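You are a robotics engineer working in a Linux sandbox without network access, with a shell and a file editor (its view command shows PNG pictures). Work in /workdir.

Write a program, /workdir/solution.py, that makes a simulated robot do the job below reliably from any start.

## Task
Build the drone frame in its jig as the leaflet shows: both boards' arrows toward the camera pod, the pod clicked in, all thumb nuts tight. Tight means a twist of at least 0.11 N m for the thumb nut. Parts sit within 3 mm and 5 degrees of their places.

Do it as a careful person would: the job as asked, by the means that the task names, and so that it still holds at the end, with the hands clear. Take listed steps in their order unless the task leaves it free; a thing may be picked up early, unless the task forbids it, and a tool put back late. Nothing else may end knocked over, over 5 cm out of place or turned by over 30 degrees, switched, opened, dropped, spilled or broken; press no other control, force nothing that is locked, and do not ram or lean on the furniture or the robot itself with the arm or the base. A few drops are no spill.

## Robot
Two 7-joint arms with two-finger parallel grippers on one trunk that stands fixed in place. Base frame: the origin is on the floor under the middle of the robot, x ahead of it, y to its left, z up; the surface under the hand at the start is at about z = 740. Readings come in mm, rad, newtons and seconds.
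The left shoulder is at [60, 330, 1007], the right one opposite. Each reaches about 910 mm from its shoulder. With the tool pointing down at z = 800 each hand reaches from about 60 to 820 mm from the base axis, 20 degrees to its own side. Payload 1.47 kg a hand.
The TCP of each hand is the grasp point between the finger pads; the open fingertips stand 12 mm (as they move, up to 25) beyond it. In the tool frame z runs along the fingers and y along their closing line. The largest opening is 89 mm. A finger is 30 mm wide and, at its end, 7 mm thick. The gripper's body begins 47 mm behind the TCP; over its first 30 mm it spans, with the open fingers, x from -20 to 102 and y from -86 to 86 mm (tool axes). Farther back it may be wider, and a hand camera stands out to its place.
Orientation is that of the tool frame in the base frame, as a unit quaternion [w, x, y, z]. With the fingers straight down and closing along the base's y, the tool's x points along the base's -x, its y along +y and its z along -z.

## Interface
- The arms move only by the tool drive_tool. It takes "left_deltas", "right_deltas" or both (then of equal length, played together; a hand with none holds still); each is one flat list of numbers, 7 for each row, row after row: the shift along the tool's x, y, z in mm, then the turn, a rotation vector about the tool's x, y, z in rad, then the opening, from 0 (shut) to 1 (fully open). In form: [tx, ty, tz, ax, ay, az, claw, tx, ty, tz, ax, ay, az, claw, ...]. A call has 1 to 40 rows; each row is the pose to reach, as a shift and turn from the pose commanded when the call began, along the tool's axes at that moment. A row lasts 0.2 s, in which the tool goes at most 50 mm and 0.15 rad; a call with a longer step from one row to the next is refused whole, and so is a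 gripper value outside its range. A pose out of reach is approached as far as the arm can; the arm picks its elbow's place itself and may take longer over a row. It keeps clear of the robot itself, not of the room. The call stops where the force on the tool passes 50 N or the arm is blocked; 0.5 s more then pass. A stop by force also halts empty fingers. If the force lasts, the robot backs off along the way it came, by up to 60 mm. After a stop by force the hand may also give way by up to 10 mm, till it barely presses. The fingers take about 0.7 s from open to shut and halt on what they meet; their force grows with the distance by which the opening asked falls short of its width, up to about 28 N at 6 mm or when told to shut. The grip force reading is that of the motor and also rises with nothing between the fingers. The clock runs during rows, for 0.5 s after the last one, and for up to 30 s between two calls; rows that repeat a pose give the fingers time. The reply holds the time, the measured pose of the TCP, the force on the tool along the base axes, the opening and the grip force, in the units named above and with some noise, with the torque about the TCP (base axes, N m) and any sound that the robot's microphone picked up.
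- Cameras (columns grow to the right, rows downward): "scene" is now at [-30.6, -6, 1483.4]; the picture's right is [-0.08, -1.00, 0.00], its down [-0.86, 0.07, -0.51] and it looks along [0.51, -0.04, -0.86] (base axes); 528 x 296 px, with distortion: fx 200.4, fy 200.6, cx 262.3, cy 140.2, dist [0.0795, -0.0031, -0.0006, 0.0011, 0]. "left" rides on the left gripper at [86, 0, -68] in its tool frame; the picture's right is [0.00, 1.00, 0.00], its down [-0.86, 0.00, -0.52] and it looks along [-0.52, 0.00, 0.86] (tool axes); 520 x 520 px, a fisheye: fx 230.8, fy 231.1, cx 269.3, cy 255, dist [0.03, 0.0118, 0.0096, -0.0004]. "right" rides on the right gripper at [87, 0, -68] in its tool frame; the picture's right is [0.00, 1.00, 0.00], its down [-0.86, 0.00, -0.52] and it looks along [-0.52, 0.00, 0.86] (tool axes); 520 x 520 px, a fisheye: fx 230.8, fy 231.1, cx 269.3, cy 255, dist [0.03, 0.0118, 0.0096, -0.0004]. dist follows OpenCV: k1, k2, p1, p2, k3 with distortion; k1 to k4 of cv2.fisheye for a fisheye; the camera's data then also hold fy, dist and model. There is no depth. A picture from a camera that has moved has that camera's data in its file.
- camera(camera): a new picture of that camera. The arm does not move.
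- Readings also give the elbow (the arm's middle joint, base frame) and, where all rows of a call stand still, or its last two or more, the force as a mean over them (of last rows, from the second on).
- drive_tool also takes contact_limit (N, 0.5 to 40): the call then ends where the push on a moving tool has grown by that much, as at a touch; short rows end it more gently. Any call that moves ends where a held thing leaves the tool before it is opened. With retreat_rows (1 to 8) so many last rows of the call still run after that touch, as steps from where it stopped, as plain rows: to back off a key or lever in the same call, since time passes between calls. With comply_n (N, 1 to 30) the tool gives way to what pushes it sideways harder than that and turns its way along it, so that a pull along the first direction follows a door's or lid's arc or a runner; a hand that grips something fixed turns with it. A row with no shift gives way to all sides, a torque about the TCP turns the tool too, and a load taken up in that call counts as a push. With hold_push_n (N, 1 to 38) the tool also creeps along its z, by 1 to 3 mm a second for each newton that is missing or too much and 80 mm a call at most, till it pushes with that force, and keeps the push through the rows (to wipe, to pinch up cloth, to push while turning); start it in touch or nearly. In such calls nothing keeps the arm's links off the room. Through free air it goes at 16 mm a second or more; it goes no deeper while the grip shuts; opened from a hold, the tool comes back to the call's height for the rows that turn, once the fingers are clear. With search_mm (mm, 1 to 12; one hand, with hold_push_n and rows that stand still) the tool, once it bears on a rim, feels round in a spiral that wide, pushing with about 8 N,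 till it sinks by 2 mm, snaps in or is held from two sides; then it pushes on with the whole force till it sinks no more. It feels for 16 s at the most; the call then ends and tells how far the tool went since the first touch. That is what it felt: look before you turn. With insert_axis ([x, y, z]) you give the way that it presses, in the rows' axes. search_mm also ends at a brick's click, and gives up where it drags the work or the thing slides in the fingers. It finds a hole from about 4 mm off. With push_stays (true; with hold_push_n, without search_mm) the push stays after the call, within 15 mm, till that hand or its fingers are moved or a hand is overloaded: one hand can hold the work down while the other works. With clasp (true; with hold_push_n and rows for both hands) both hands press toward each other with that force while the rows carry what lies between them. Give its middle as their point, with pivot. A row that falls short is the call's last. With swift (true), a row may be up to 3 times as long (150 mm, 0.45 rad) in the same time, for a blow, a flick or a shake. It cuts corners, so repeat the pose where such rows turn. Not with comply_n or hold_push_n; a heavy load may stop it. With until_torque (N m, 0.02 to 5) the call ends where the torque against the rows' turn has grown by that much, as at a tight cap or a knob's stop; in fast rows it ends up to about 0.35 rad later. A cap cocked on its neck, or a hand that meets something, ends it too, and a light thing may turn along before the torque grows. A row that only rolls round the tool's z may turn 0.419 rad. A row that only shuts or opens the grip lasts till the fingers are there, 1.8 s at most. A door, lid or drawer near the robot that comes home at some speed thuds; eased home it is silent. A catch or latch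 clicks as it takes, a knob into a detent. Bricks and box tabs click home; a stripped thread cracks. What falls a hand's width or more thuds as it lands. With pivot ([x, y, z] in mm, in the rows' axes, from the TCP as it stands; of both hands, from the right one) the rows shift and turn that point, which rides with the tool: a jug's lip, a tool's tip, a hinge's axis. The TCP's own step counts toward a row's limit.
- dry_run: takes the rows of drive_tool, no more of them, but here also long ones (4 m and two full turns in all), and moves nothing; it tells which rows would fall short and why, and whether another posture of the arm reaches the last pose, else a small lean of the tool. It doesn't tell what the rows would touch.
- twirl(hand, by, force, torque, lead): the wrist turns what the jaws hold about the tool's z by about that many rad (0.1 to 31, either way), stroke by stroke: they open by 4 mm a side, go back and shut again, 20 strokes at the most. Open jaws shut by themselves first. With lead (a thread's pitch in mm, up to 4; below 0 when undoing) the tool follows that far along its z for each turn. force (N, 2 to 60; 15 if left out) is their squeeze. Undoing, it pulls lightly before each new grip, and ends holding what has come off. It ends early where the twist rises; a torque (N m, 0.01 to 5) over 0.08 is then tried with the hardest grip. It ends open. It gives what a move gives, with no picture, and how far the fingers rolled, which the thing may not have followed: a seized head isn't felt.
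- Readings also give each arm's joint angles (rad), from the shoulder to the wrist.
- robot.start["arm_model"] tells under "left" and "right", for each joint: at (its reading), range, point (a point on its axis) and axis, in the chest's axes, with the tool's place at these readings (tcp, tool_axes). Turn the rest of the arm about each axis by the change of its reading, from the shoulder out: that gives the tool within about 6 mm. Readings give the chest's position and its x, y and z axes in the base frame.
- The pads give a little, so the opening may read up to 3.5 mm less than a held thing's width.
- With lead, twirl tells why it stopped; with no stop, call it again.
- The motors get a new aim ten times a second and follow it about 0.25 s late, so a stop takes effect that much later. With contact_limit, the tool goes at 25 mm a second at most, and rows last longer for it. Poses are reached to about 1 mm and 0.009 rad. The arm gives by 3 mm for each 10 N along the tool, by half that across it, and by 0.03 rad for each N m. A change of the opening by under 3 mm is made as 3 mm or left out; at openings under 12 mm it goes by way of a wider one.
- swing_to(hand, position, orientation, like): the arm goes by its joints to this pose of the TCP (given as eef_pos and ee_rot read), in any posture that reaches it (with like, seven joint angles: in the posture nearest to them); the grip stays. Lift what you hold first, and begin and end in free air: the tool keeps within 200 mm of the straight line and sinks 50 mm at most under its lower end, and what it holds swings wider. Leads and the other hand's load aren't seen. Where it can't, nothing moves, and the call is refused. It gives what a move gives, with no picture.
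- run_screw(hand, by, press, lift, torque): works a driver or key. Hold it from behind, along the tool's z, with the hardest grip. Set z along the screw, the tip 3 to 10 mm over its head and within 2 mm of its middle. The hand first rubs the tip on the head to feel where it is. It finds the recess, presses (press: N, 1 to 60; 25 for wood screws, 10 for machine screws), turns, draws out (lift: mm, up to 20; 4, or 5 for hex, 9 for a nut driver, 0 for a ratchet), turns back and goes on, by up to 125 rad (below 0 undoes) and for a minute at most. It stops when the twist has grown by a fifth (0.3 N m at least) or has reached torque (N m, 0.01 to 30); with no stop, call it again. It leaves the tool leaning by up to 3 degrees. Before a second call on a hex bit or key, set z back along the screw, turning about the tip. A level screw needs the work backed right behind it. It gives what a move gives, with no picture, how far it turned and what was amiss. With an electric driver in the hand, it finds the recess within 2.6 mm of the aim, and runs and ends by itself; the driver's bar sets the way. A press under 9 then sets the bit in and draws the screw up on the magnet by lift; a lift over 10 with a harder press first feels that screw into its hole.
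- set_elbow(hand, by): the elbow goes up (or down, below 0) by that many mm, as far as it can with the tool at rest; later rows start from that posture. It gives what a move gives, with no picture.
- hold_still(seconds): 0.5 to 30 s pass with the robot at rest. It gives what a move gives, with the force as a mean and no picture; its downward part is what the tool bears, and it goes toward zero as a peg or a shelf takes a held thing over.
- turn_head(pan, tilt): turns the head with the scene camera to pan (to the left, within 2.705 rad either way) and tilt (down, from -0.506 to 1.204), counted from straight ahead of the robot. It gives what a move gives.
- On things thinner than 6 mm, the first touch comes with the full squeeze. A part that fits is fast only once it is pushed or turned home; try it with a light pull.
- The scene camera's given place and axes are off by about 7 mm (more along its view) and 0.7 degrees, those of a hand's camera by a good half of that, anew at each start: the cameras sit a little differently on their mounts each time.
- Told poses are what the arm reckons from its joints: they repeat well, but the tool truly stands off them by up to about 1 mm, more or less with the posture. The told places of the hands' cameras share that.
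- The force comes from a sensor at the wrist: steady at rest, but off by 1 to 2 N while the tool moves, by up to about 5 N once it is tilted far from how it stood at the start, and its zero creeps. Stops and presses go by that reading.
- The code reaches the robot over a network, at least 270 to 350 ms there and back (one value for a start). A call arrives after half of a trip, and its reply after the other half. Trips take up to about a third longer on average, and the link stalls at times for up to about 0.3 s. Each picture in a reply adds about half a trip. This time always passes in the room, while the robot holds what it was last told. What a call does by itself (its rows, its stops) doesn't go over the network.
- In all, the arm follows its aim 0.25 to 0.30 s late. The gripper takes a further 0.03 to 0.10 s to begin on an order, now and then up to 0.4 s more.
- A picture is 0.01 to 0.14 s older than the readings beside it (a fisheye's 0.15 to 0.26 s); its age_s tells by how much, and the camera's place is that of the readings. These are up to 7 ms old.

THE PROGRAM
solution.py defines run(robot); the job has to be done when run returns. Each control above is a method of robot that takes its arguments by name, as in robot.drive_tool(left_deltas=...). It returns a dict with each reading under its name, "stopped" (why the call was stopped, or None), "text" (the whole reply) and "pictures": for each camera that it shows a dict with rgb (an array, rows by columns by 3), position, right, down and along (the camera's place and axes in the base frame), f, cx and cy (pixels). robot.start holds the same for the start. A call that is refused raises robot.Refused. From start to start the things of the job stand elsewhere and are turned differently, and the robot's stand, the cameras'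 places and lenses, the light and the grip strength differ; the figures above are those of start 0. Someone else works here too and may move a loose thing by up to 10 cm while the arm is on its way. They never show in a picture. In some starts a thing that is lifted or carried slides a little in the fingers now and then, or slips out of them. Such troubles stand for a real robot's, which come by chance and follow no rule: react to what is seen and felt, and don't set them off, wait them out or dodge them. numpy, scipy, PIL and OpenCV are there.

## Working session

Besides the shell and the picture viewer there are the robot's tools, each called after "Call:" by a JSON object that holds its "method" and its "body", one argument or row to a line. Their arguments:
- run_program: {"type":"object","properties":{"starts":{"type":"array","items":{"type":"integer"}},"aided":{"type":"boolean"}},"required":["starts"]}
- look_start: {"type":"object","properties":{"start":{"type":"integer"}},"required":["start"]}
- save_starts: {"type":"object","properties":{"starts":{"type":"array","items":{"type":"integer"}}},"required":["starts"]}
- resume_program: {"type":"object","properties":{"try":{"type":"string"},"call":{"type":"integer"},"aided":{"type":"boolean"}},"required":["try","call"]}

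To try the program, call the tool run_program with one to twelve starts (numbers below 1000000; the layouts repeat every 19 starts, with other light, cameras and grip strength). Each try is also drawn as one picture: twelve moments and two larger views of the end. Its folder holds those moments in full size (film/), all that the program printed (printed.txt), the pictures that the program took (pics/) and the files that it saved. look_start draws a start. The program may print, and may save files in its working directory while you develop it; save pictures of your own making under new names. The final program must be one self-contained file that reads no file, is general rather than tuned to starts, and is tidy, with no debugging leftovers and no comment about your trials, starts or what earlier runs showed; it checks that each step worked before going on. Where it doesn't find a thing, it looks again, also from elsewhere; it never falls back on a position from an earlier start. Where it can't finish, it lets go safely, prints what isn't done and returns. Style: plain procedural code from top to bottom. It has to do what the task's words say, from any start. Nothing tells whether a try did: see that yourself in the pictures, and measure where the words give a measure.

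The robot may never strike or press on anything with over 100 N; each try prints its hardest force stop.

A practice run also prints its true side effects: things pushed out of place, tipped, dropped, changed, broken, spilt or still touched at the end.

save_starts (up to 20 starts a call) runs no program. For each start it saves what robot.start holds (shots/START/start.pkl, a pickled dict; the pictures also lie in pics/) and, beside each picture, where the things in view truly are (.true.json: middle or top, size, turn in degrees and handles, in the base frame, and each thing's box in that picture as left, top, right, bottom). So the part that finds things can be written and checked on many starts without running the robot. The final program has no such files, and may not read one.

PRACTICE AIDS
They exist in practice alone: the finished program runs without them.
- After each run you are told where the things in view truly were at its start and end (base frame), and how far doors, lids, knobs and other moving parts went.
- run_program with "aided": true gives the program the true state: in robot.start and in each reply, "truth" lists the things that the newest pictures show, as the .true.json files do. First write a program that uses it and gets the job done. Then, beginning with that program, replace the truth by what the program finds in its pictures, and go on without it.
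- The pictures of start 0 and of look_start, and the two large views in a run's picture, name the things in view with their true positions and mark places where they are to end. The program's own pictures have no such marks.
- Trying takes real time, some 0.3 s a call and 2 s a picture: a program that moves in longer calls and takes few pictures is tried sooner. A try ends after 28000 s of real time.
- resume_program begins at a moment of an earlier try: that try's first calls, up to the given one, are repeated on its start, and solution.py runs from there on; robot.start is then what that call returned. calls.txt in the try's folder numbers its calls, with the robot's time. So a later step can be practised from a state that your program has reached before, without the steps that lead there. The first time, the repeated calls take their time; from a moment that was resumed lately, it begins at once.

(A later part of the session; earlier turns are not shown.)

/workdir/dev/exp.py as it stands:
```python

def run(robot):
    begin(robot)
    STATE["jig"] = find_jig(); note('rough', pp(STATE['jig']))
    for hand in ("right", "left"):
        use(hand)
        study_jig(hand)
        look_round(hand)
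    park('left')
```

```bash
cd /workdir; ls; ls dev; wc -l dev/*.py; cat dev/mkexp.sh; cat dev/s1_head.py dev/s2_shapes.py
```

```text
dev
pics
runs
shots
solution.py
start0
tmp
tools_montage.py
tools_truth.py
base0.py
body.py
cal0.py
cal_left0.npy
cal_right0.npy
exp.py
exp_base.py
exp_common.py
geo.py
lg.py
lib.py
log.py
m0.py
mkexp.sh
offline.py
old_lib.py
old_s4_motion.py
pr.sh
s1_head.py
s2_shapes.py
s3_vision.py
s4_motion.py
s5_jig.py
t1.py
t2.py
view.py
viz.py
    41 dev/base0.py
   743 dev/body.py
    52 dev/cal0.py
     9 dev/exp.py
     9 dev/exp_base.py
    93 dev/exp_common.py
    35 dev/geo.py
    13 dev/lg.py
   751 dev/lib.py
    46 dev/log.py
    17 dev/m0.py
     8 dev/offline.py
   503 dev/old_lib.py
    81 dev/old_s4_motion.py
    82 dev/s1_head.py
   130 dev/s2_shapes.py
   210 dev/s3_vision.py
   207 dev/s4_motion.py
   114 dev/s5_jig.py
    26 dev/t1.py
    29 dev/t2.py
    18 dev/view.py
    22 dev/viz.py
  3239 total
cd /workdir; cat dev/s[0-9]_*.py > dev/body.py; cat dev/body.py dev/exp.py dev/log.py > solution.py; cat dev/body.py dev/offline.py > dev/lib.py
"""Builds the drone frame in its jig, in the order of the leaflet.

Lengths are mm, angles rad, poses 4 x 4 matrices in the base frame. A part's own frame has its
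origin on its underside, z up; the jig's has its origin in the middle of the bottom plate's top
face, with x toward the pod.
"""
import cv2
import numpy as np
from scipy import ndimage
from scipy.optimize import least_squares
from scipy.spatial.transform import Rotation

HANDS = ("left", "right")
SIDE = {"left": 1.0, "right": -1.0}
DEG = np.pi / 180

STATE = {}


# ---------------------------------------------------------------- poses

def frame(place=(0, 0, 0), yaw=0.0):
    pose = np.eye(4)
    pose[:2, :2] = [[np.cos(yaw), -np.sin(yaw)], [np.sin(yaw), np.cos(yaw)]]
    pose[:3, 3] = place
    return pose


def twist(step):
    """The pose made by a shift and a rotation vector, given as six numbers."""
    pose = frame(step[:3])
    pose[:3, :3] = Rotation.from_rotvec(np.array(step[3:6], float)).as_matrix()
    return pose


def untwist(pose):
    return np.r_[pose[:3, 3], Rotation.from_matrix(pose[:3, :3]).as_rotvec()]


def inverse(pose):
    back = np.eye(4)
    back[:3, :3] = pose[:3, :3].T
    back[:3, 3] = -pose[:3, :3].T @ pose[:3, 3]
    return back


def carry(pose, points):
    return np.asarray(points, float) @ pose[:3, :3].T + pose[:3, 3]


def shifted(pose, shift):
    return frame(shift) @ pose


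def yaw_of(pose):
    return np.arctan2(pose[1, 0], pose[0, 0])


def tilt_of(pose):
    return np.arccos(min(1.0, abs(pose[2, 2])))


def wrap(angle):
    return (angle + np.pi) % (2 * np.pi) - np.pi


def unit(vectors):
    vectors = np.asarray(vectors, float)
    return vectors / (np.linalg.norm(vectors, axis=-1, keepdims=True) + 1e-12)


def apart(a, b):
    """The level distance between two places."""
    return np.hypot(a[0] - b[0], a[1] - b[1])


FLIP = np.diag([-1.0, 1.0, -1.0, 1.0])


def tool_at(place, yaw, pitch=0.0):
    """The tool pointing down with its camera looking toward yaw; pitch leans the fingers that way."""
    return frame(place, yaw) @ twist([0, 0, 0, 0, -pitch, 0]) @ FLIP


# ---------------------------------------------------------------- shapes of the kit

# What an edge is told by: weights of red, green and blue that give more inside than outside.
TONES = {
    "any": (0.33, 0.33, 0.33), "dark": (-0.33, -0.33, -0.33), "light": (0.33, 0.33, 0.33),
    "blue": (-1.0, 0.0, 1.0), "orange": (1.0, -0.3, -0.7), "purple": (0.4, -1.0, 0.6),
    "yellow": (0.5, 0.5, -1.0), "red": (1.0, -0.6, -0.4), "green": (-0.5, 1.0, -0.5),
}
OUTER, INNER = 47.0, 21.57      # how far the long and the short bolts stand from the middle
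DIAGONALS = np.pi / 4 + np.arange(4) * np.pi / 2


def polar(radius, angle):
    return np.stack([radius * np.cos(angle), radius * np.sin(angle)], -1)


def circle(radius, centre=(0, 0), count=32):
    return polar(radius, np.arange(count) * 2 * np.pi / count) + centre


def box(x0, x1, y0, y1):
    return np.array([[x0, y0], [x1, y0], [x1, y1], [x0, y1]], float)


def mirrored(half):
    """The closed outline whose half at y > 0 is given from front to rear."""
    half = np.array(half, float)
    return np.vstack([half, half[::-1] * [1, -1]])


def at_height(points, z):
    return np.c_[points, np.full(len(points), float(z))]


def turned(points, angle):
    return carry(frame(yaw=angle), at_height(points, 0))[:, :2]


def rim(outline, z, tone, depth=0.0, step=2.0, margin=0.0):
    """Points along a level outline (anticlockwise) that tops a wall of this depth."""
    ends = np.roll(outline, -1, 0)
    lengths = np.linalg.norm(ends - outline, axis=1)
    total = np.r_[0, np.cumsum(lengths)]
    count = max(10, int(total[-1] / step))
    along = (np.arange(count) + 0.5) * total[-1] / count
    side = np.searchsorted(total, along) - 1
    keep = (along - total[side] >= margin) & (total[side + 1] - along >= margin)
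    along, side = along[keep], side[keep]
    way = unit(ends - outline)[side]
    points = outline[side] + way * (along - total[side])[:, None]
    return {"point": at_height(points, z), "way": at_height(way, 0), "depth": depth, "tone": tone}


def drum(radius, z0, z1, centre=(0, 0)):
    return np.vstack([at_height(circle(radius, centre), z) for z in (z0, z1)])


def lobe(angle, start, end):
    """The outline of the ear of a plate round a long bolt, between two points on its flanks."""
    arc = polar(9.0, np.linspace(-np.pi / 2, np.pi / 2, 13)) + [OUTER, 0]
    return turned(np.vstack([[start, -9], arc, [end, 9]]), angle)


def corner(x, y, radius, start):
    return polar(radius, start + np.linspace(0, np.pi / 2, 5)) + [x, y]


def jig_shape():
    pads = [rim(turned(box(120, 150, -15, 15), a), 0, "blue", step=3, margin=2) for a in DIAGONALS]
    return {"rims": pads, "solids": []}


def bottom_shape():
    half = np.vstack([corner(103, 16, 5, 0), lobe(DIAGONALS[0], 38.7, 26.4), lobe(DIAGONALS[1], 26.4, 38.7),
                      corner(-75, 16, 5, np.pi / 2)])
    outline = rim(mirrored(half), 0, "any", depth=3.0)
    free = (outline["point"][:, 0] > -53) & (outline["point"][:, 0] < 57)
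    outline.update(point=outline["point"][free], way=outline["way"][free])
    return {"rims": [outline], "solids": []}


def arm_shape():
    """The origin lies at the inner hole, x runs out to the motor."""
    outline = rim(mirrored([(104, 6.4), (50, 6.6), (35, 7.5), (-4, 7.5), (-10.8, 0.01)]), 6, "any", depth=6.0, step=1.5)
    free = outline["point"][:, 0] < 98
    outline.update(point=outline["point"][free], way=outline["way"][free])
    holes = [rim(circle(1.75), 6, "any", step=1), rim(circle(2.25, (OUTER - INNER, 0)), 6, "any", step=1)]
    return {"rims": [outline] + holes, "solids": [(drum(14.3, 13, 22.5, (113.43, 0)), "red")]}


def middle_shape():
    outline = np.vstack([lobe(a, 26.4, 26.4) for a in DIAGONALS])
    holes = [rim(circle(2.25, polar(OUTER, a)), 3, "any", step=1) for a in DIAGONALS]
    return {"rims": [rim(outline, 3, "any", depth=3.0)] + holes, "solids": []}


def top_shape():
    half = np.vstack([lobe(DIAGONALS[0], 33.4, 26.4), lobe(DIAGONALS[1], 26.4, 38.7), corner(-74, 15, 6, np.pi / 2)])
    holes = [rim(circle(2.25, polar(OUTER, a)), 3, "any", step=1) for a in DIAGONALS]
    return {"rims": [rim(mirrored(half), 3, "any", depth=3.0)] + holes, "solids": []}


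def board_shape(ring_tone, arrow, chip, chip_tone, z):
    rims = [rim(mirrored(arrow), z, "light", step=1.2, margin=0.8), rim(box(-chip, chip, -chip, chip), z, chip_tone, margin=1)]
    rims += [rim(circle(1.85, polar(INNER, a)), 8, "dark", step=0.9) for a in DIAGONALS]
    return {"rims": rims, "solids": [(drum(3.6, 5, 8, polar(INNER, a)), ring_tone) for a in DIAGONALS]}


def pod_shape():
    half = np.array([(-28.5, 17, 1), (-28.5, 17.3, 4), (0, 17.3, 1), (20, 16.5, 1), (25.5, 13.5, 1), (28.3, 7, 1),
                     (20, 16.5, 7), (25, 13, 7), (27.5, 7, 7), (-25, 14, 22), (-17, 11.5, 31), (7, 11.5, 41),
                     (13.5, 15.5, 31.5), (14.5, 12, 33), (0, 16, 31)], float)
    return {"rims": [], "solids": [(np.vstack([half, half * [1, -1, 1]]), "orange")]}


SHAPES = {
    "jig": jig_shape(),
    "bottom plate": bottom_shape(),
    "motor arm": arm_shape(),
    "middle plate": middle_shape(),
    "speed controller": board_shape("blue", [(9.4, 0.01), (0, 7.4), (0, 2.8), (-9, 2.8)], 11.5, "red", 7.5),
    "flight controller": board_shape("yellow", [(7, 0.01), (0, 5.7), (0, 2.1), (-6.8, 2.1)], 7.5, "dark", 6.5),
    "camera pod": pod_shape(),
    "spacer": {"rims": [rim(circle(2.3), 28, "dark", step=1)],
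               "solids": [(drum(4.85, 0, 28), "purple"), (drum(5.25, 8, 20), "purple")]},
    "top plate": top_shape(),
    "thumb nut": {"rims": [rim(circle(2.0), 10.5, "dark", step=1)], "solids": [(drum(7.75, 1.5, 10.5), "yellow")]},
}
```

```bash
cd /workdir; cat dev/s3_vision.py
```

```text
# ---------------------------------------------------------------- pictures

MOUNT = np.eye(4)               # a hand's camera in its tool frame, as it is told
MOUNT[:3, :3] = [[0, -0.8563, -0.5165], [1, 0, 0], [0, -0.5165, 0.8563]]
MOUNT[:3, :3] = Rotation.from_matrix(MOUNT[:3, :3]).as_matrix()
MOUNT[:3, 3] = [86.55, 0, -68.0]


def tip_depth(width):
    """How far the fingertips stand beyond the TCP at this opening."""
    return np.interp(width, [0, 14, 27, 40, 54, 70, 89], [24.4, 24.9, 24.9, 24.0, 22.0, 18.3, 12.0])


def make_view(picture, hand, place, width):
    """A picture with its colours balanced on the white body of the gripper, and its camera."""
    rgb = np.asarray(picture["rgb"], np.float32)
    rows, columns = rgb.shape[:2]
    white = np.median(rgb[int(0.88 * rows):int(0.95 * rows), int(0.4 * columns):int(0.6 * columns)], (0, 1)) + 1
    rgb = rgb * (white.mean() / white)
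    level = np.percentile(rgb[int(0.15 * rows):int(0.6 * rows):4, int(0.2 * columns):int(0.8 * columns):4], 70)
    tool = frame(place)
    axes = Rotation.from_matrix(np.array([picture["right"], picture["down"], picture["along"]]).T).as_matrix()
    tool[:3, :3] = axes @ MOUNT[:3, :3].T
    return {"rgb": (rgb * (180 / max(level, 20))).astype(np.float32), "hand": hand, "width": width,
            "tool": tool, "eye": tool @ STATE[hand]["mount"],
            "f": np.array([picture["f"], picture.get("fy", picture["f"])]),
            "centre": np.array([picture["cx"], picture["cy"]]), "dist": np.array(picture["dist"], float)}


def lens(view, seen):
    """Pixels of points given in the camera's own axes."""
    off_axis = np.hypot(seen[..., 0], seen[..., 1]) + 1e-9
    angle = np.arctan2(off_axis, seen[..., 2])
    bent = angle * np.polyval(np.r_[view["dist"][::-1], 1], angle * angle)
    return seen[..., :2] * (bent / off_axis)[..., None] * view["f"] + view["centre"]


def project(view, points):
    return lens(view, carry(inverse(view["eye"]), points))


def rays(view, pixels):
    flat = (np.asarray(pixels, float) - view["centre"]) / view["f"]
    bent = np.linalg.norm(flat, axis=-1) + 1e-9
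    angle = bent
    for _ in range(10):
        angle = bent / np.polyval(np.r_[view["dist"][::-1], 1], angle * angle)
    seen = np.concatenate([flat * (np.sin(angle) / bent)[..., None], np.cos(angle)[..., None]], -1)
    return seen @ view["eye"][:3, :3].T


def on_level(view, pixels, z):
    way, origin = rays(view, pixels), view["eye"][:3, 3]
    return origin + way * ((z - origin[2]) / np.minimum(way[..., 2], -1e-3))[..., None]


def sample(image, pixels):
    pixels = np.asarray(pixels, np.float32)
    return cv2.remap(image, pixels[..., 0], pixels[..., 1], cv2.INTER_CUBIC)


def gripper_boxes(width):
    tip, half = tip_depth(width), width / 2
    boxes = [((-25, -110, -200), (46, 110, -44))]
    for sign in (1, -1):
        for x, y0, y1, z0, z1 in ((16, -0.3, 8.5, -44, tip - 1), (16, 0, 13, -44, tip - 17), (20, 2, 42, -60, tip - 38)):
            ys = sorted((sign * (half + y0), sign * (half + y1)))
            boxes.append(((-x, ys[0], z0), (x, ys[1], z1)))
    return np.array(boxes, float)


def in_sight(view, points, backdrop=False):
    """Which points are in the picture and not behind the gripper; with backdrop, nor in front of it."""
    to_tool = inverse(view["tool"])
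    origin = carry(to_tool, view["eye"][:3, 3])
    way = carry(to_tool, points) - origin
    way = np.where(np.abs(way) < 1e-6, 1e-6, way)
    seen = np.linalg.norm(project(view, points) - np.array(view["rgb"].shape[1::-1]) / 2, axis=-1) < 0.485 * len(view["rgb"])
    for low, high in gripper_boxes(view["width"]):
        first, second = (low - origin) / way, (high - origin) / way
        enter, leave = np.minimum(first, second).max(-1), np.maximum(first, second).min(-1)
        seen &= ~((enter < leave) & (leave > 0) & ((enter < 1.01) | backdrop))
    return seen


def top_view(view, centre, size, scale):
    """The picture laid out on a level square round centre: its colours, and the place of each pixel."""
    steps = (np.arange(int(size / scale)) - (int(size / scale) - 1) / 2) * scale
    places = np.stack(np.broadcast_arrays(centre[0] + steps[None], centre[1] + steps[:, None], centre[2]), -1)
    return sample(view["rgb"], project(view, places)), places


# ---------------------------------------------------------------- fitting a shape to edges

def inside(hull, points):
    """How far 2D points lie within a convex anticlockwise outline."""
    way = unit(np.roll(hull, -1, 0) - hull)
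    offset = points[:, None] - hull
    return (way[:, 0] * offset[..., 1] - way[:, 1] * offset[..., 0]).min(1)


def shape_edges(shape, eye):
    """The edges of a shape as seen from eye, in its own frame: points, directions, outward normals, tones."""
    pieces, hulls = [], []
    for line in shape["rims"]:
        point, out = line["point"].copy(), np.cross(line["way"], [0, 0, 1.0])
        point[np.sum(out * (eye - point), 1) > 0, 2] -= line["depth"]
        if eye[2] > line["point"][0, 2]:
            pieces.append((point, line["way"], out, line["tone"], None))
    for number, (corners, tone) in enumerate(shape["solids"]):
        middle = corners.mean(0)
        ahead = unit(middle - eye)
        across = unit(np.cross(ahead, [0.31, 0.57, 0.76]))
        axes = np.array([across, np.cross(ahead, across), ahead])
        seen = (corners - eye) @ axes.T
        flat = seen[:, :2] / seen[:, 2:] * np.linalg.norm(middle - eye)
        order = cv2.convexHull(flat.astype(np.float32), returnPoints=False)[:, 0]
        hulls.append((axes, np.linalg.norm(middle - eye), flat[order], middle))
        start, end = corners[order], corners[np.roll(order, -1)]
        total = np.r_[0, np.cumsum(np.linalg.norm(flat[np.roll(order, -1)] - flat[order], axis=1))]
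        along = np.arange(0.5, total[-1], 1.3)
        side = np.searchsorted(total, along) - 1
        way = (end - start)[side]
        point = start[side] + way * ((along - total[side]) / np.diff(total)[side])[:, None]
        out = unit(np.cross(way, point - eye))
        pieces.append((point, unit(way), out * np.sign(np.sum(out * (point - middle), 1))[:, None], tone, number))
    result = []
    for point, way, out, tone, own in pieces:
        keep = np.ones(len(point), bool)
        for number, (axes, distance, hull, middle) in enumerate(hulls):
            seen = (point - eye) @ axes.T
            if number != own and (own is not None or tone == "any"):
                keep &= inside(hull, seen[:, :2] / np.maximum(seen[:, 2:], 1) * distance) < -0.3
        result.append((point[keep], way[keep], out[keep], np.full(keep.sum(), tone, "U8")))
    return [np.concatenate(column) for column in zip(*result)]


def find_edges(view, shape, pose, reach):
    """For the visible edge points of a shape at pose: where the picture has that edge, within reach pixels."""
    point, way, out, tone = shape_edges(shape, carry(inverse(pose), view["eye"][:3, 3]))
    keep = in_sight(view, carry(pose, point), tone == "any") & in_sight(view, carry(pose, point + 1.5 * out), tone == "any")
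    point, way, out, tone = point[keep], way[keep], out[keep], tone[keep]
    pixel = project(view, carry(pose, point))
    tangent = unit(project(view, carry(pose, point + 0.1 * way)) - pixel)
    normal = tangent[:, ::-1] * [1, -1]
    normal *= np.sign(np.sum(normal * (project(view, carry(pose, point + 0.1 * out)) - pixel), 1))[:, None]
    if not len(point):
        return {"point": point, "pixel": pixel, "normal": normal, "found": np.zeros(0, bool), "tone": tone, "strength": np.zeros(0)}
    steps = np.arange(-reach - 2.5, reach + 2.6, 0.5)
    line = pixel[:, None] + steps[:, None] * normal[:, None]
    colours = sum(sample(view["rgb"], line + side * tangent[:, None]) for side in (-0.8, 0, 0.8)) / 3
    profile = np.einsum("nsc,nc->ns", colours, np.array([TONES[t] for t in tone]))
    fall = -ndimage.gaussian_filter1d(profile, 1.4, axis=1, order=1, mode="nearest")[:, 4:-4] * 5
    steps = steps[4:-4]
    fall = np.where((tone == "any")[:, None], np.abs(fall), fall)
    peak = (fall[:, 1:-1] >= fall[:, :-2]) & (fall[:, 1:-1] > fall[:, 2:])
    merit = np.sqrt(np.maximum(fall[:, 1:-1], 0)) * peak / (1 + (steps[1:-1] / (1.2 * reach)) ** 2)
    rows, best = np.arange(len(point)), merit.argmax(1) + 1
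    before, top, after = fall[rows, best - 1], fall[rows, best], fall[rows, best + 1]
    offset = steps[best] + np.clip(0.25 * (before - after) / np.minimum(before - 2 * top + after, -1e-6), -0.5, 0.5)
    return {"point": point, "pixel": pixel + offset[:, None] * normal, "normal": normal, "tone": tone,
            "found": (merit.max(1) > 0) & (top > 9), "strength": top}


def misfit(view, edges, pose):
    """How many pixels each edge point of a shape at pose lies off the edge found for it."""
    return np.sum((project(view, carry(pose, edges["point"])) - edges["pixel"]) * edges["normal"], 1)


def weighted_misfit(view, edges, pose):
    return misfit(view, edges, pose) * edges["found"] * np.clip(edges["strength"] / 30, 0.3, 1)


def robust_solve(residuals, start, spread, scale):
    """The numbers that make the residuals small, outliers aside, and stay near zero by their spread."""
    values, spread = np.array(start, float), np.array(spread, float)
    free = np.flatnonzero(spread > 0)
    for _ in range(4):
        now = residuals(values)
        slopes = np.stack([(residuals(values + 1e-4 * np.eye(len(values))[i]) - now) / 1e-4 for i in free], 1)
        weight = 1 / (1 + (now / scale) ** 2) ** 2 / (scale + 0.3) ** 2
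        normal = slopes.T @ (slopes * weight[:, None]) + np.diag(spread[free] ** -2)
        values[free] -= np.linalg.solve(normal, slopes.T @ (weight * now) + values[free] / spread[free] ** 2)
    return values


def agreement(views, shape, pose):
    """The share of the shape's visible edge points that lie on an edge in the pictures, and their number."""
    hits = []
    for view in views:
        edges = find_edges(view, shape, pose, 2.0)
        hits.append(edges["found"] & (np.abs(misfit(view, edges, pose)) < 0.9))
    hits = np.concatenate(hits)
    return hits.sum() / max(len(hits), 1), len(hits)


def fit(views, shape, guess, spread, reaches=(6, 4, 2.5, 1.5)):
    """The pose near guess at which the shape lies on the pictures' edges; spread is the doubt along its six axes."""
    step = np.zeros(6)
    for reach in reaches:
        edges = [find_edges(view, shape, guess @ twist(step), reach) for view in views]

        def residuals(values):
            pose = guess @ twist(values)
            return np.concatenate([weighted_misfit(view, found, pose) for view, found in zip(views, edges)])

        step = robust_solve(residuals, step, spread, 0.5 * reach)
    return guess @ twist(step)
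```

```bash
cd /workdir; cat dev/s4_motion.py
```

```text
# ---------------------------------------------------------------- moving

OPEN = 88.7                     # the largest opening
TABLE = 740.0
TRAVEL = TABLE + 125            # the TCP's height on the way: what it holds clears all on the table
WRIST = 247.0                   # from the TCP back to the wrist
REACH = 706.0                   # from the shoulder to the wrist
WRIST_STOP = 16 * DEG           # kept free at both ends of the wrist's one turn


class GiveUp(Exception):
    """The job cannot be finished; the text says why."""


def begin(robot):
    STATE.clear()
    STATE.update(robot=robot, reading=robot.start, views=[], jig=None)
    chest, axes = np.array(robot.start["chest position"]), np.array(robot.start["chest axes"])
    for hand in HANDS:
        STATE[hand] = {"aim": tool_pose(hand), "samples": 1, "opening": min(OPEN, width_of(hand)), "mount": MOUNT.copy(),
                       "shoulder": chest + np.array(robot.start["arm_model"][hand]["point"][0]) @ axes, "parked": False}


def call(name, **arguments):
    STATE["reading"] = getattr(STATE["robot"], name)(**arguments)
    return STATE["reading"]


def tool_pose(hand):
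    w, x, y, z = STATE["reading"][hand + "_ee_rot"]
    pose = frame(STATE["reading"][hand + "_eef_pos"])
    pose[:3, :3] = Rotation.from_quat([x, y, z, w]).as_matrix()
    return pose


def width_of(hand):
    return STATE["reading"][hand + "_gripper_width"]


def force_on(hand):
    return np.array(STATE["reading"][hand + "_contact_force"], float)


def wrist_of(tool):
    return tool[:3, 3] - WRIST * tool[:3, 2]


def bearing(hand, place):
    way = place - STATE[hand]["shoulder"]
    return np.arctan2(way[1], way[0])


def heading_of(tool):
    return yaw_of(tool @ FLIP)


def turn_of(hand, tool):
    """How far the wrist is wound at this pose, from 0 at one of its stops to a full turn at the other."""
    return SIDE[hand] * (heading_of(tool) - bearing(hand, wrist_of(tool))) % (2 * np.pi)


def turn_now(hand):
    joint = STATE["reading"][hand + "_joint angles"][6] + np.pi
    return joint + wrap(turn_of(hand, STATE[hand]["aim"]) - joint)


def stretch(hand, tool):
    return np.linalg.norm(wrist_of(tool) - STATE[hand]["shoulder"])


def within_reach(hand, tool):
    return 230 < stretch(hand, tool) < REACH and WRIST_STOP < turn_of(hand, tool) < 2 * np.pi - WRIST_STOP


def wound(hand, place, turn, pitch=0.0):
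    """The tool pointing down at place, with the wrist wound by turn."""
    return tool_at(place, bearing(hand, np.array(place, float)) + SIDE[hand] * turn, pitch)


def drive(hand, path, opening=None, **options):
    """Plays poses as the rows of one call and keeps track of the commanded pose. True if they ran to the end."""
    arm = STATE[hand]
    arm["opening"] = arm["opening"] if opening is None else opening
    back, claw = inverse(arm["aim"]), np.clip(arm["opening"] / OPEN, 0, 1)
    rows = [float(value) for pose in path for value in (*untwist(back @ pose), claw)]
    stopped = call("drive_tool", **{hand + "_deltas": rows}, **options)["stopped"]
    now = tool_pose(hand)
    if stopped and "line" in stopped:
        poses = [arm["aim"]] + path
        poses = [pose for start, end in zip(poses, poses[1:]) for pose in line(start, end, 0.25)]
        arm["aim"] = min(poses, key=lambda pose: np.linalg.norm(untwist(inverse(pose) @ now) * [1, 1, 1, 50, 50, 50]))
        arm["samples"] = 1
    elif stopped or "hold_push_n" in options:
        arm.update(aim=now, samples=1)
    else:
        arm["aim"] = path[-1]
    return not stopped


def line(start, end, step):
    """Poses from start to end, the short way round, at most step mm apart."""
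    turn = untwist(inverse(start) @ end)[3:]
    count = int(max(1, np.ceil(np.linalg.norm(end[:3, 3] - start[:3, 3]) / step), np.ceil(np.linalg.norm(turn) / 0.14)))
    path = [start @ twist(np.r_[0, 0, 0, turn * i / count]) for i in range(1, count + 1)]
    for i, pose in enumerate(path):
        pose[:3, 3] = start[:3, 3] + (end[:3, 3] - start[:3, 3]) * (i + 1) / count
    return path


def roll(start, angle, step=0.41, sink=0.0):
    """Poses that roll the tool round its z by angle, sinking along it by so much in all."""
    count = int(np.ceil(abs(angle) / step))
    return [start @ twist(np.array([0, 0, sink, 0, 0, angle]) * i / count) for i in range(1, count + 1)]


def go(hand, target, opening=None, step=45.0, rest=0, **options):
    return drive(hand, line(STATE[hand]["aim"], target, step) + [target] * rest, opening, **options)


def crossing(hand, start, end, turn):
    """Poses from start, where the wrist is wound by turn, to end, without passing the wrist's stops."""
    swing = wrap(bearing(hand, wrist_of(end)) - bearing(hand, wrist_of(start))) + SIDE[hand] * (turn_of(hand, end) - turn)
    count = int(max(1, np.ceil(np.linalg.norm(end[:3, 3] - start[:3, 3]) / 47)))
    spare = np.sign(swing) * max(0.0, abs(swing) - 0.13 * count)
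    before, after = [], []
    if abs(spare) > 0.3 and tilt_of(start) < 0.02 and (start[0, 3] < end[0, 3] or tilt_of(end) >= 0.02):
        before = roll(start, -spare)
        start, swing = before[-1], swing - spare
    elif abs(spare) > 0.3 and tilt_of(end) < 0.02:
        end, swing = end @ twist([0, 0, 0, 0, 0, spare]), swing - spare
        after = roll(end, -spare)
    swing += wrap(heading_of(end) - heading_of(start) - swing)
    leans = [untwist(frame(yaw=-heading_of(pose)) @ pose @ FLIP)[3:] for pose in (start, end)]
    count = int(max(count, np.ceil((abs(swing) + np.linalg.norm(leans[1] - leans[0])) / 0.145)))
    path = [frame(start[:3, 3] + (end[:3, 3] - start[:3, 3]) * part, heading_of(start) + swing * part)
            @ twist(np.r_[0, 0, 0, leans[0] + (leans[1] - leans[0]) * part]) @ FLIP for part in np.arange(1, count + 1) / count]
    return before + path + after


def route(hand, target):
    """Poses that lead to target: straight up to the travelling height, across, and straight down."""
    start = STATE[hand]["aim"]
    if apart(start[:3, 3], target[:3, 3]) < 12 and abs(turn_of(hand, target) - turn_now(hand)) < 0.15:
        return line(start, target, 30)
    top, over = (shifted(pose, (0, 0, max(0.0, TRAVEL - pose[2, 3]))) for pose in (start, target))
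    rise = line(start, top, 30) if top[2, 3] > start[2, 3] + 1 else []
    fall = line(over, target, 30) if over[2, 3] > target[2, 3] + 1 else []
    return rise + crossing(hand, top if rise else start, over if fall else target, turn_now(hand)) + fall


def arrived(hand):
    """Corrects the record of the commanded pose by the reading in free air. True if the two were close."""
    arm = STATE[hand]
    off = untwist(inverse(arm["aim"]) @ tool_pose(hand))
    close = np.linalg.norm(off[:3]) < 2.2 and np.linalg.norm(off[3:]) < 0.02
    arm["samples"] = arm["samples"] + 1 if close else 1
    arm["aim"] = arm["aim"] @ twist(off / arm["samples"])
    return close


def swing(hand, target):
    """Takes the arm by its joints to the travelling height over target, elbow up."""
    over = shifted(target, (0, 0, max(0.0, TRAVEL + 60 - target[2, 3])))
    x, y, z, w = Rotation.from_matrix(over[:3, :3]).as_quat()
    like = [-SIDE[hand] * bearing(hand, wrist_of(over)), 0.2, 0.0, 2.0, 0.0, 0.9, turn_of(hand, over) - np.pi]
    go(hand, shifted(STATE[hand]["aim"], (0, 0, max(1.0, TRAVEL + 60 - STATE[hand]["aim"][2, 3]))))
    try:
        call("swing_to", hand=hand, position=over[:3, 3].tolist(), orientation=[w, x, y, z], like=[float(v) for v in like])
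    except STATE["robot"].Refused:
        return
    STATE[hand].update(aim=tool_pose(hand), samples=1)


def fly(hand, target, opening=None):
    """Takes the tool to target through free air. True if it got there and no stop came between."""
    STATE[hand]["parked"] = False
    for attempt in range(4):
        if attempt == 2:
            swing(hand, target)
        path = route(hand, target) + [target] * 2
        if not all(drive(hand, path[i:i + 40], opening) for i in range(0, len(path), 40)):
            return False
        if arrived(hand):
            return True
    return False


def park(hand):
    """Takes a hand out of the other one's way."""
    if not STATE[hand]["parked"]:
        place = STATE[hand]["shoulder"] + [330, SIDE[hand] * 170, -40]
        fly(hand, wound(hand, place, np.clip(turn_now(hand), 1.0, 5.2)))
        STATE[hand]["parked"] = True


def use(hand):
    park(HANDS[1 - HANDS.index(hand)])


def look(hand):
    call("hold_still", seconds=0.5)
    picture = STATE["robot"].camera(camera=hand)["pictures"][hand]
    view = make_view(picture, hand, tool_pose(hand)[:3, 3], width_of(hand))
    STATE["views"] = STATE["views"][-59:] + [view]
    return view
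```

```bash
cd /workdir; cat dev/s5_jig.py dev/exp.py dev/log.py dev/offline.py dev/lg.py dev/viz.py dev/view.py tools_truth.py
```

```text
# ---------------------------------------------------------------- the jig, and the cameras' mounts

# Colours as hue from, hue to (degrees), least saturation, least brightness.
COLOURS = {"blue": (200, 232, 0.42, 70), "orange": (16, 35, 0.5, 70)}


def coloured(rgb, colour):
    low, high, saturation, brightness = COLOURS[colour]
    hsv = cv2.cvtColor(cv2.GaussianBlur(np.maximum(rgb, 0), (0, 0), 0.8), cv2.COLOR_RGB2HSV)
    return ((hsv[..., 0] - low) % 360 < (high - low) % 360) & (hsv[..., 1] > saturation) & (hsv[..., 2] > brightness)


def blobs(view, colour, z, least, most):
    """Patches of a colour whose area on the level z is between least and most: their pixels and middles."""
    count, labels = cv2.connectedComponents(coloured(view["rgb"], colour).astype(np.uint8))
    found = []
    for number, window in enumerate(ndimage.find_objects(labels), 1):
        pixels = np.argwhere(labels[window] == number)[:, ::-1] + [window[1].start, window[0].start]
        middle, right, below = on_level(view, pixels.mean(0) + [[0, 0], [1, 0], [0, 1]], z)
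        area = len(pixels) * np.linalg.norm(np.cross(right - middle, below - middle))
        if least < area < most and len(pixels) > 5 and apart(middle, view["eye"][:3, 3]) < 1.6 * (view["eye"][2, 3] - z):
            found.append({"pixels": pixels, "middle": middle, "area": area})
    return found


def jig_in(view):
    """The jig's rough pose from its four blue pads and the orange clips for the pod, or None."""
    z = TABLE + 13
    pads = np.array([blob["middle"] for blob in blobs(view, "blue", z, 450, 1700)]).reshape(-1, 3)
    corners = at_height(polar(135.0, DIAGONALS), 0)
    for first in pads:
        for second in pads:
            pose = frame((first + second) / 2, np.arctan2(*(first - second)[1::-1]) - DIAGONALS[0])
            gaps = np.linalg.norm(carry(pose, corners)[:, None] - pads, axis=2).min(1)
            if np.sort(gaps)[2] < 16 and max(gaps[0], gaps[2]) < 16:
                colours, places = top_view(view, pose[:3, 3], 240, 1.0)
                clips = carry(inverse(pose), places[coloured(colours, "orange")])
                votes = [np.sum(np.linalg.norm(clips[:, :2] - polar(80.0, k * np.pi / 2), axis=1) < 40) for k in range(4)]
                if max(votes) > 40:
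                    return pose @ frame(yaw=np.argmax(votes) * np.pi / 2)
    return None


def find_jig():
    start = STATE["robot"].start
    for hand in HANDS:
        if hand in start["pictures"]:
            jig = jig_in(make_view(start["pictures"][hand], hand, start[hand + "_eef_pos"], start[hand + "_gripper_width"]))
            if jig is not None:
                return jig
    for hand, x, y in (("left", 450, 50), ("left", 600, 150), ("right", 450, -150), ("right", 600, -100)):
        use(hand)
        fly(hand, wound(hand, (x, y, TABLE + 270), 0.7), OPEN)
        jig = jig_in(look(hand))
        if jig is not None:
            return jig
    raise GiveUp("the jig was not found")


def nearest_place(hand, place, limit):
    """The place, drawn toward the shoulder as far as needed to lie within limit of it."""
    shoulder, place = STATE[hand]["shoulder"], np.array(place, float)
    place[:2] = shoulder[:2] + (place[:2] - shoulder[:2]) * min(1.0, limit / apart(place, shoulder))
    return place


def calibrate(hand, views):
    """Finds how the camera sits on its mount, and the jig, from views of the jig's pads. True if they agree."""
    jig, values = STATE["jig"], np.zeros(12)

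    def remounted(values):
        return [dict(view, eye=view["tool"] @ MOUNT @ twist(values[:6])) for view in views]

    def residuals(values):
        pose = jig @ twist(values[6:])
        return np.concatenate([weighted_misfit(view, found, pose) for view, found in zip(remounted(values), edges)])

    for reach in (14, 10, 7, 4, 2.5, 1.5):
        edges = [find_edges(view, SHAPES["jig"], jig @ twist(values[6:]), reach) for view in remounted(values)]
        values = robust_solve(residuals, values, [5, 5, 6, 0.008, 0.008, 0.008, 15, 15, 5, 0, 0, 0.1], 0.5 * reach)
    jig = jig @ twist(values[6:])
    share, count = agreement(remounted(values), SHAPES["jig"], jig)
    note('calibrate', hand, values[:3], values[3:6] * 1e3, pp(jig), share, count)  # dev
    if share < 0.7 or count < 80 * len(views):
        return False
    STATE[hand]["mount"], STATE["jig"] = MOUNT @ twist(values[:6]), jig
    for view in views:
        view["eye"] = view["tool"] @ STATE[hand]["mount"]
    return True


def study_jig(hand):
    """Looks at the jig from all round and calibrates the hand's camera on it."""
    stands = [(40, 0, 150), (115, 16, 135), (180, -20, 150), (245, 0, 115), (320, 14, 160)]
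    views = []
    for attempt in range(2):
        for turn, pitch, height in stands[::-1] if turn_now(hand) > np.pi else stands:
            place = nearest_place(hand, STATE["jig"][:3, 3] + [-15, SIDE[hand] * 25, height + 25 * attempt], 620)
            if fly(hand, wound(hand, place, turn * DEG, pitch * DEG), OPEN):
                views.append(look(hand))
        if len(views) > 3 and calibrate(hand, views):
            return
    raise GiveUp("the %s camera could not be calibrated on the jig" % hand)


def look_round(hand, attempt=0):
    """Looks over the hand's own side of the table from three places."""
    turn = np.clip(turn_now(hand), 0.6, 2 * np.pi - 0.6)
    for x, y in ((200, 200), (150, 340), (-30, 280)):
        place = STATE["jig"][:3, 3] + [x - 45 * attempt, SIDE[hand] * (y - 60 * attempt), 165]
        if fly(hand, wound(hand, nearest_place(hand, place, 670), turn), OPEN):
            look(hand)

def run(robot):
    begin(robot)
    STATE["jig"] = find_jig(); note('rough', pp(STATE['jig']))
    for hand in ("right", "left"):
        use(hand)
        study_jig(hand)
        look_round(hand)
    park('left')


import pickle as _pickle, time as _time
np.set_printoptions(precision=2, suppress=True, linewidth=200)
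_LOG = []
class _Logged:
    def __init__(self, robot):
        self._r = robot; self.start = robot.start; self.Refused = robot.Refused; self.n = 0
    def __getattr__(self, name):
        def f(**kw):
            import sys
            fr = sys._getframe(1); stack = []
            while fr is not None and len(stack) < 9:
                stack.append(fr.f_code.co_name); fr = fr.f_back
            t0 = _time.time()
            try:
                r = getattr(self._r, name)(**kw)
            except self._r.Refused as e:
                _LOG.append(dict(name=name, kw=kw, refused=str(e), stack=stack)); raise
            self.n += 1
            e = dict(name=name, kw=kw, stack=stack, n=self.n, real=_time.time() - t0, wall=_time.time(), reply={k: v for k, v in r.items() if k != 'pictures'})
            if name == 'camera':
                h = kw['camera']; p = dict(r['pictures'][h])
                p['png'] = cv2.imencode('.png', np.ascontiguousarray(p.pop('rgb')), [cv2.IMWRITE_PNG_COMPRESSION, 1])[1]
                e['picture'] = p
                if h in STATE:
                    e['place'] = tool_pose(h)[:3, 3]; e['width'] = width_of(h); e['mount'] = STATE[h]['mount'].copy()
                    e['jig'] = STATE.get('jig')
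            _LOG.append(e)
            return r
        return f
def note(*a):
    r = STATE.get('robot')
    print('[%s %.0fs]' % (getattr(r, 'n', '?'), STATE['reading'].get('t', 0)), *[np.round(x, 2) if isinstance(x, (float, np.floating, np.ndarray)) else x for x in a])
def keep(**kw):
    _LOG.append(dict(name='keep', n=STATE['robot'].n, **kw))
def pp(T):
    return '(%.1f %.1f %.1f | %.1f t%.1f)' % (*T[:3, 3], np.degrees(yaw_of(T)), np.degrees(tilt_of(T)))
_run = run
def run(robot):
    t = _time.time()
    try:
        _run(_Logged(robot))
    finally:
        _pickle.dump(_LOG, open('log.pkl', 'wb'))
        print('real %.0f s, began %s' % (_time.time() - t, _time.strftime('%H:%M:%S', _time.gmtime(t))))

np.set_printoptions(precision=2, suppress=True, linewidth=200)
def note(*a):
    print(*[np.round(x, 2) if isinstance(x, (float, np.floating, np.ndarray)) else x for x in a])
def keep(**kw):
    pass
def pp(T):
    return '(%.1f %.1f %.1f | %.1f t%.1f)' % (*T[:3, 3], np.degrees(yaw_of(T)), np.degrees(tilt_of(T)))
import pickle, cv2, numpy as np
np.set_printoptions(precision=2, suppress=True, linewidth=200)
def load(L, run):
    log = pickle.load(open(run + '/log.pkl', 'rb')); views = {}
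    for e in log:
        if e['name'] == 'camera' and 'place' in e:
            h = e['kw']['camera']; p = dict(e['picture']); p['rgb'] = cv2.imdecode(p['png'], 1)
            L.STATE.setdefault(h, {})['mount'] = e['mount']
            views[e['n']] = L.make_view(p, h, e['place'], e['width'])
    return log, views
def pp(T):
    import lib as L
    return '(%.1f %.1f %.1f | %.1f t%.1f)' % (*T[:3, 3], np.degrees(L.yaw_of(T)), np.degrees(L.tilt_of(T)))
import cv2, numpy as np
def draw(L, view, items, crop=None, sc=3, reach=2.0):
    im=np.clip(view['rgb'],0,255).astype(np.uint8)[:,:,::-1]
    allp=[]
    im=cv2.resize(im,None,fx=sc,fy=sc,interpolation=cv2.INTER_CUBIC)
    for kind,pose in items:
        sh=L.SHAPES[kind] if isinstance(kind,str) else kind
        e=L.find_edges(view,sh,pose,reach)
        if not len(e['point']): continue
        p=L.project(view,L.carry(pose,e['point'])); m=np.abs(L.misfit(view,e,pose)); allp.append(p)
        for q,f,mm in zip(p,e['found'],m):
            cv2.circle(im,tuple(np.round((q+0.5)*sc-0.5).astype(int)),1,(0,255,0) if f and mm<0.9 else (0,0,255),-1)
    if crop and allp:
        p=np.vstack(allp); c=(p.min(0)+p.max(0))/2; c=np.clip(c,crop/2,520-crop/2)
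        x,y=((c-crop/2)*sc).astype(int); im=im[y:y+int(crop*sc),x:x+int(crop*sc)]
    return im
def sheet(ims,cols,out,size=None):
    if size: ims=[cv2.resize(i,(size,size),interpolation=cv2.INTER_AREA) for i in ims]
    H=max(i.shape[0] for i in ims); W=max(i.shape[1] for i in ims)
    ims=[np.pad(i,((0,H-i.shape[0]),(0,W-i.shape[1]),(0,0))) for i in ims]
    while len(ims)%cols: ims.append(ims[0]*0)
    cv2.imwrite(out,np.vstack([np.hstack(ims[i:i+cols]) for i in range(0,len(ims),cols)]))
import sys, cv2, numpy as np
# usage: view.py out scale cols files...   (file may have :x0,y0,x1,y1 crop and :r for 180 rotate)
out, sc, cols = sys.argv[1], float(sys.argv[2]), int(sys.argv[3])
ims=[]
for f in sys.argv[4:]:
    parts=f.split(':')
    im=cv2.imread(parts[0])
    for p in parts[1:]:
        if p=='r': im=im[::-1,::-1]
        else:
            x0,y0,x1,y1=map(int,p.split(',')); im=im[y0:y1,x0:x1]
    im=cv2.resize(im,None,fx=sc,fy=sc,interpolation=cv2.INTER_CUBIC if sc>1 else cv2.INTER_AREA)
    cv2.putText(im,parts[0].split('/')[-1][:-4],(3,14),0,0.45,(0,255,255),1)
    ims.append(im)
H=max(i.shape[0] for i in ims); W=max(i.shape[1] for i in ims)
ims=[np.pad(i,((0,H-i.shape[0]),(0,W-i.shape[1]),(0,0))) for i in ims]
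while len(ims)%cols: ims.append(ims[0]*0)
cv2.imwrite(out,np.vstack([np.hstack(ims[i:i+cols]) for i in range(0,len(ims),cols)]))
import json,sys
for s in range(19):
    seen={}
    for c in ('scene','left','right'):
        for t in json.load(open(f'shots/{s}/pics/000_{c}.true.json'))['things']:
            seen[(t['name'],tuple(t['centre']))]=t
    print('--',s)
    by={}
    for (n,c),t in seen.items():
        by.setdefault(n,[]).append('(%d,%d,f%d,%d°%s)'%(c[0],c[1],t['foot_top_z'][0],t['yaw'],'' if t['tilt']==0 else ' tilt%d'%t['tilt']))
    print('; '.join(n[:7]+' '+''.join(v) for n,v in by.items()))
```

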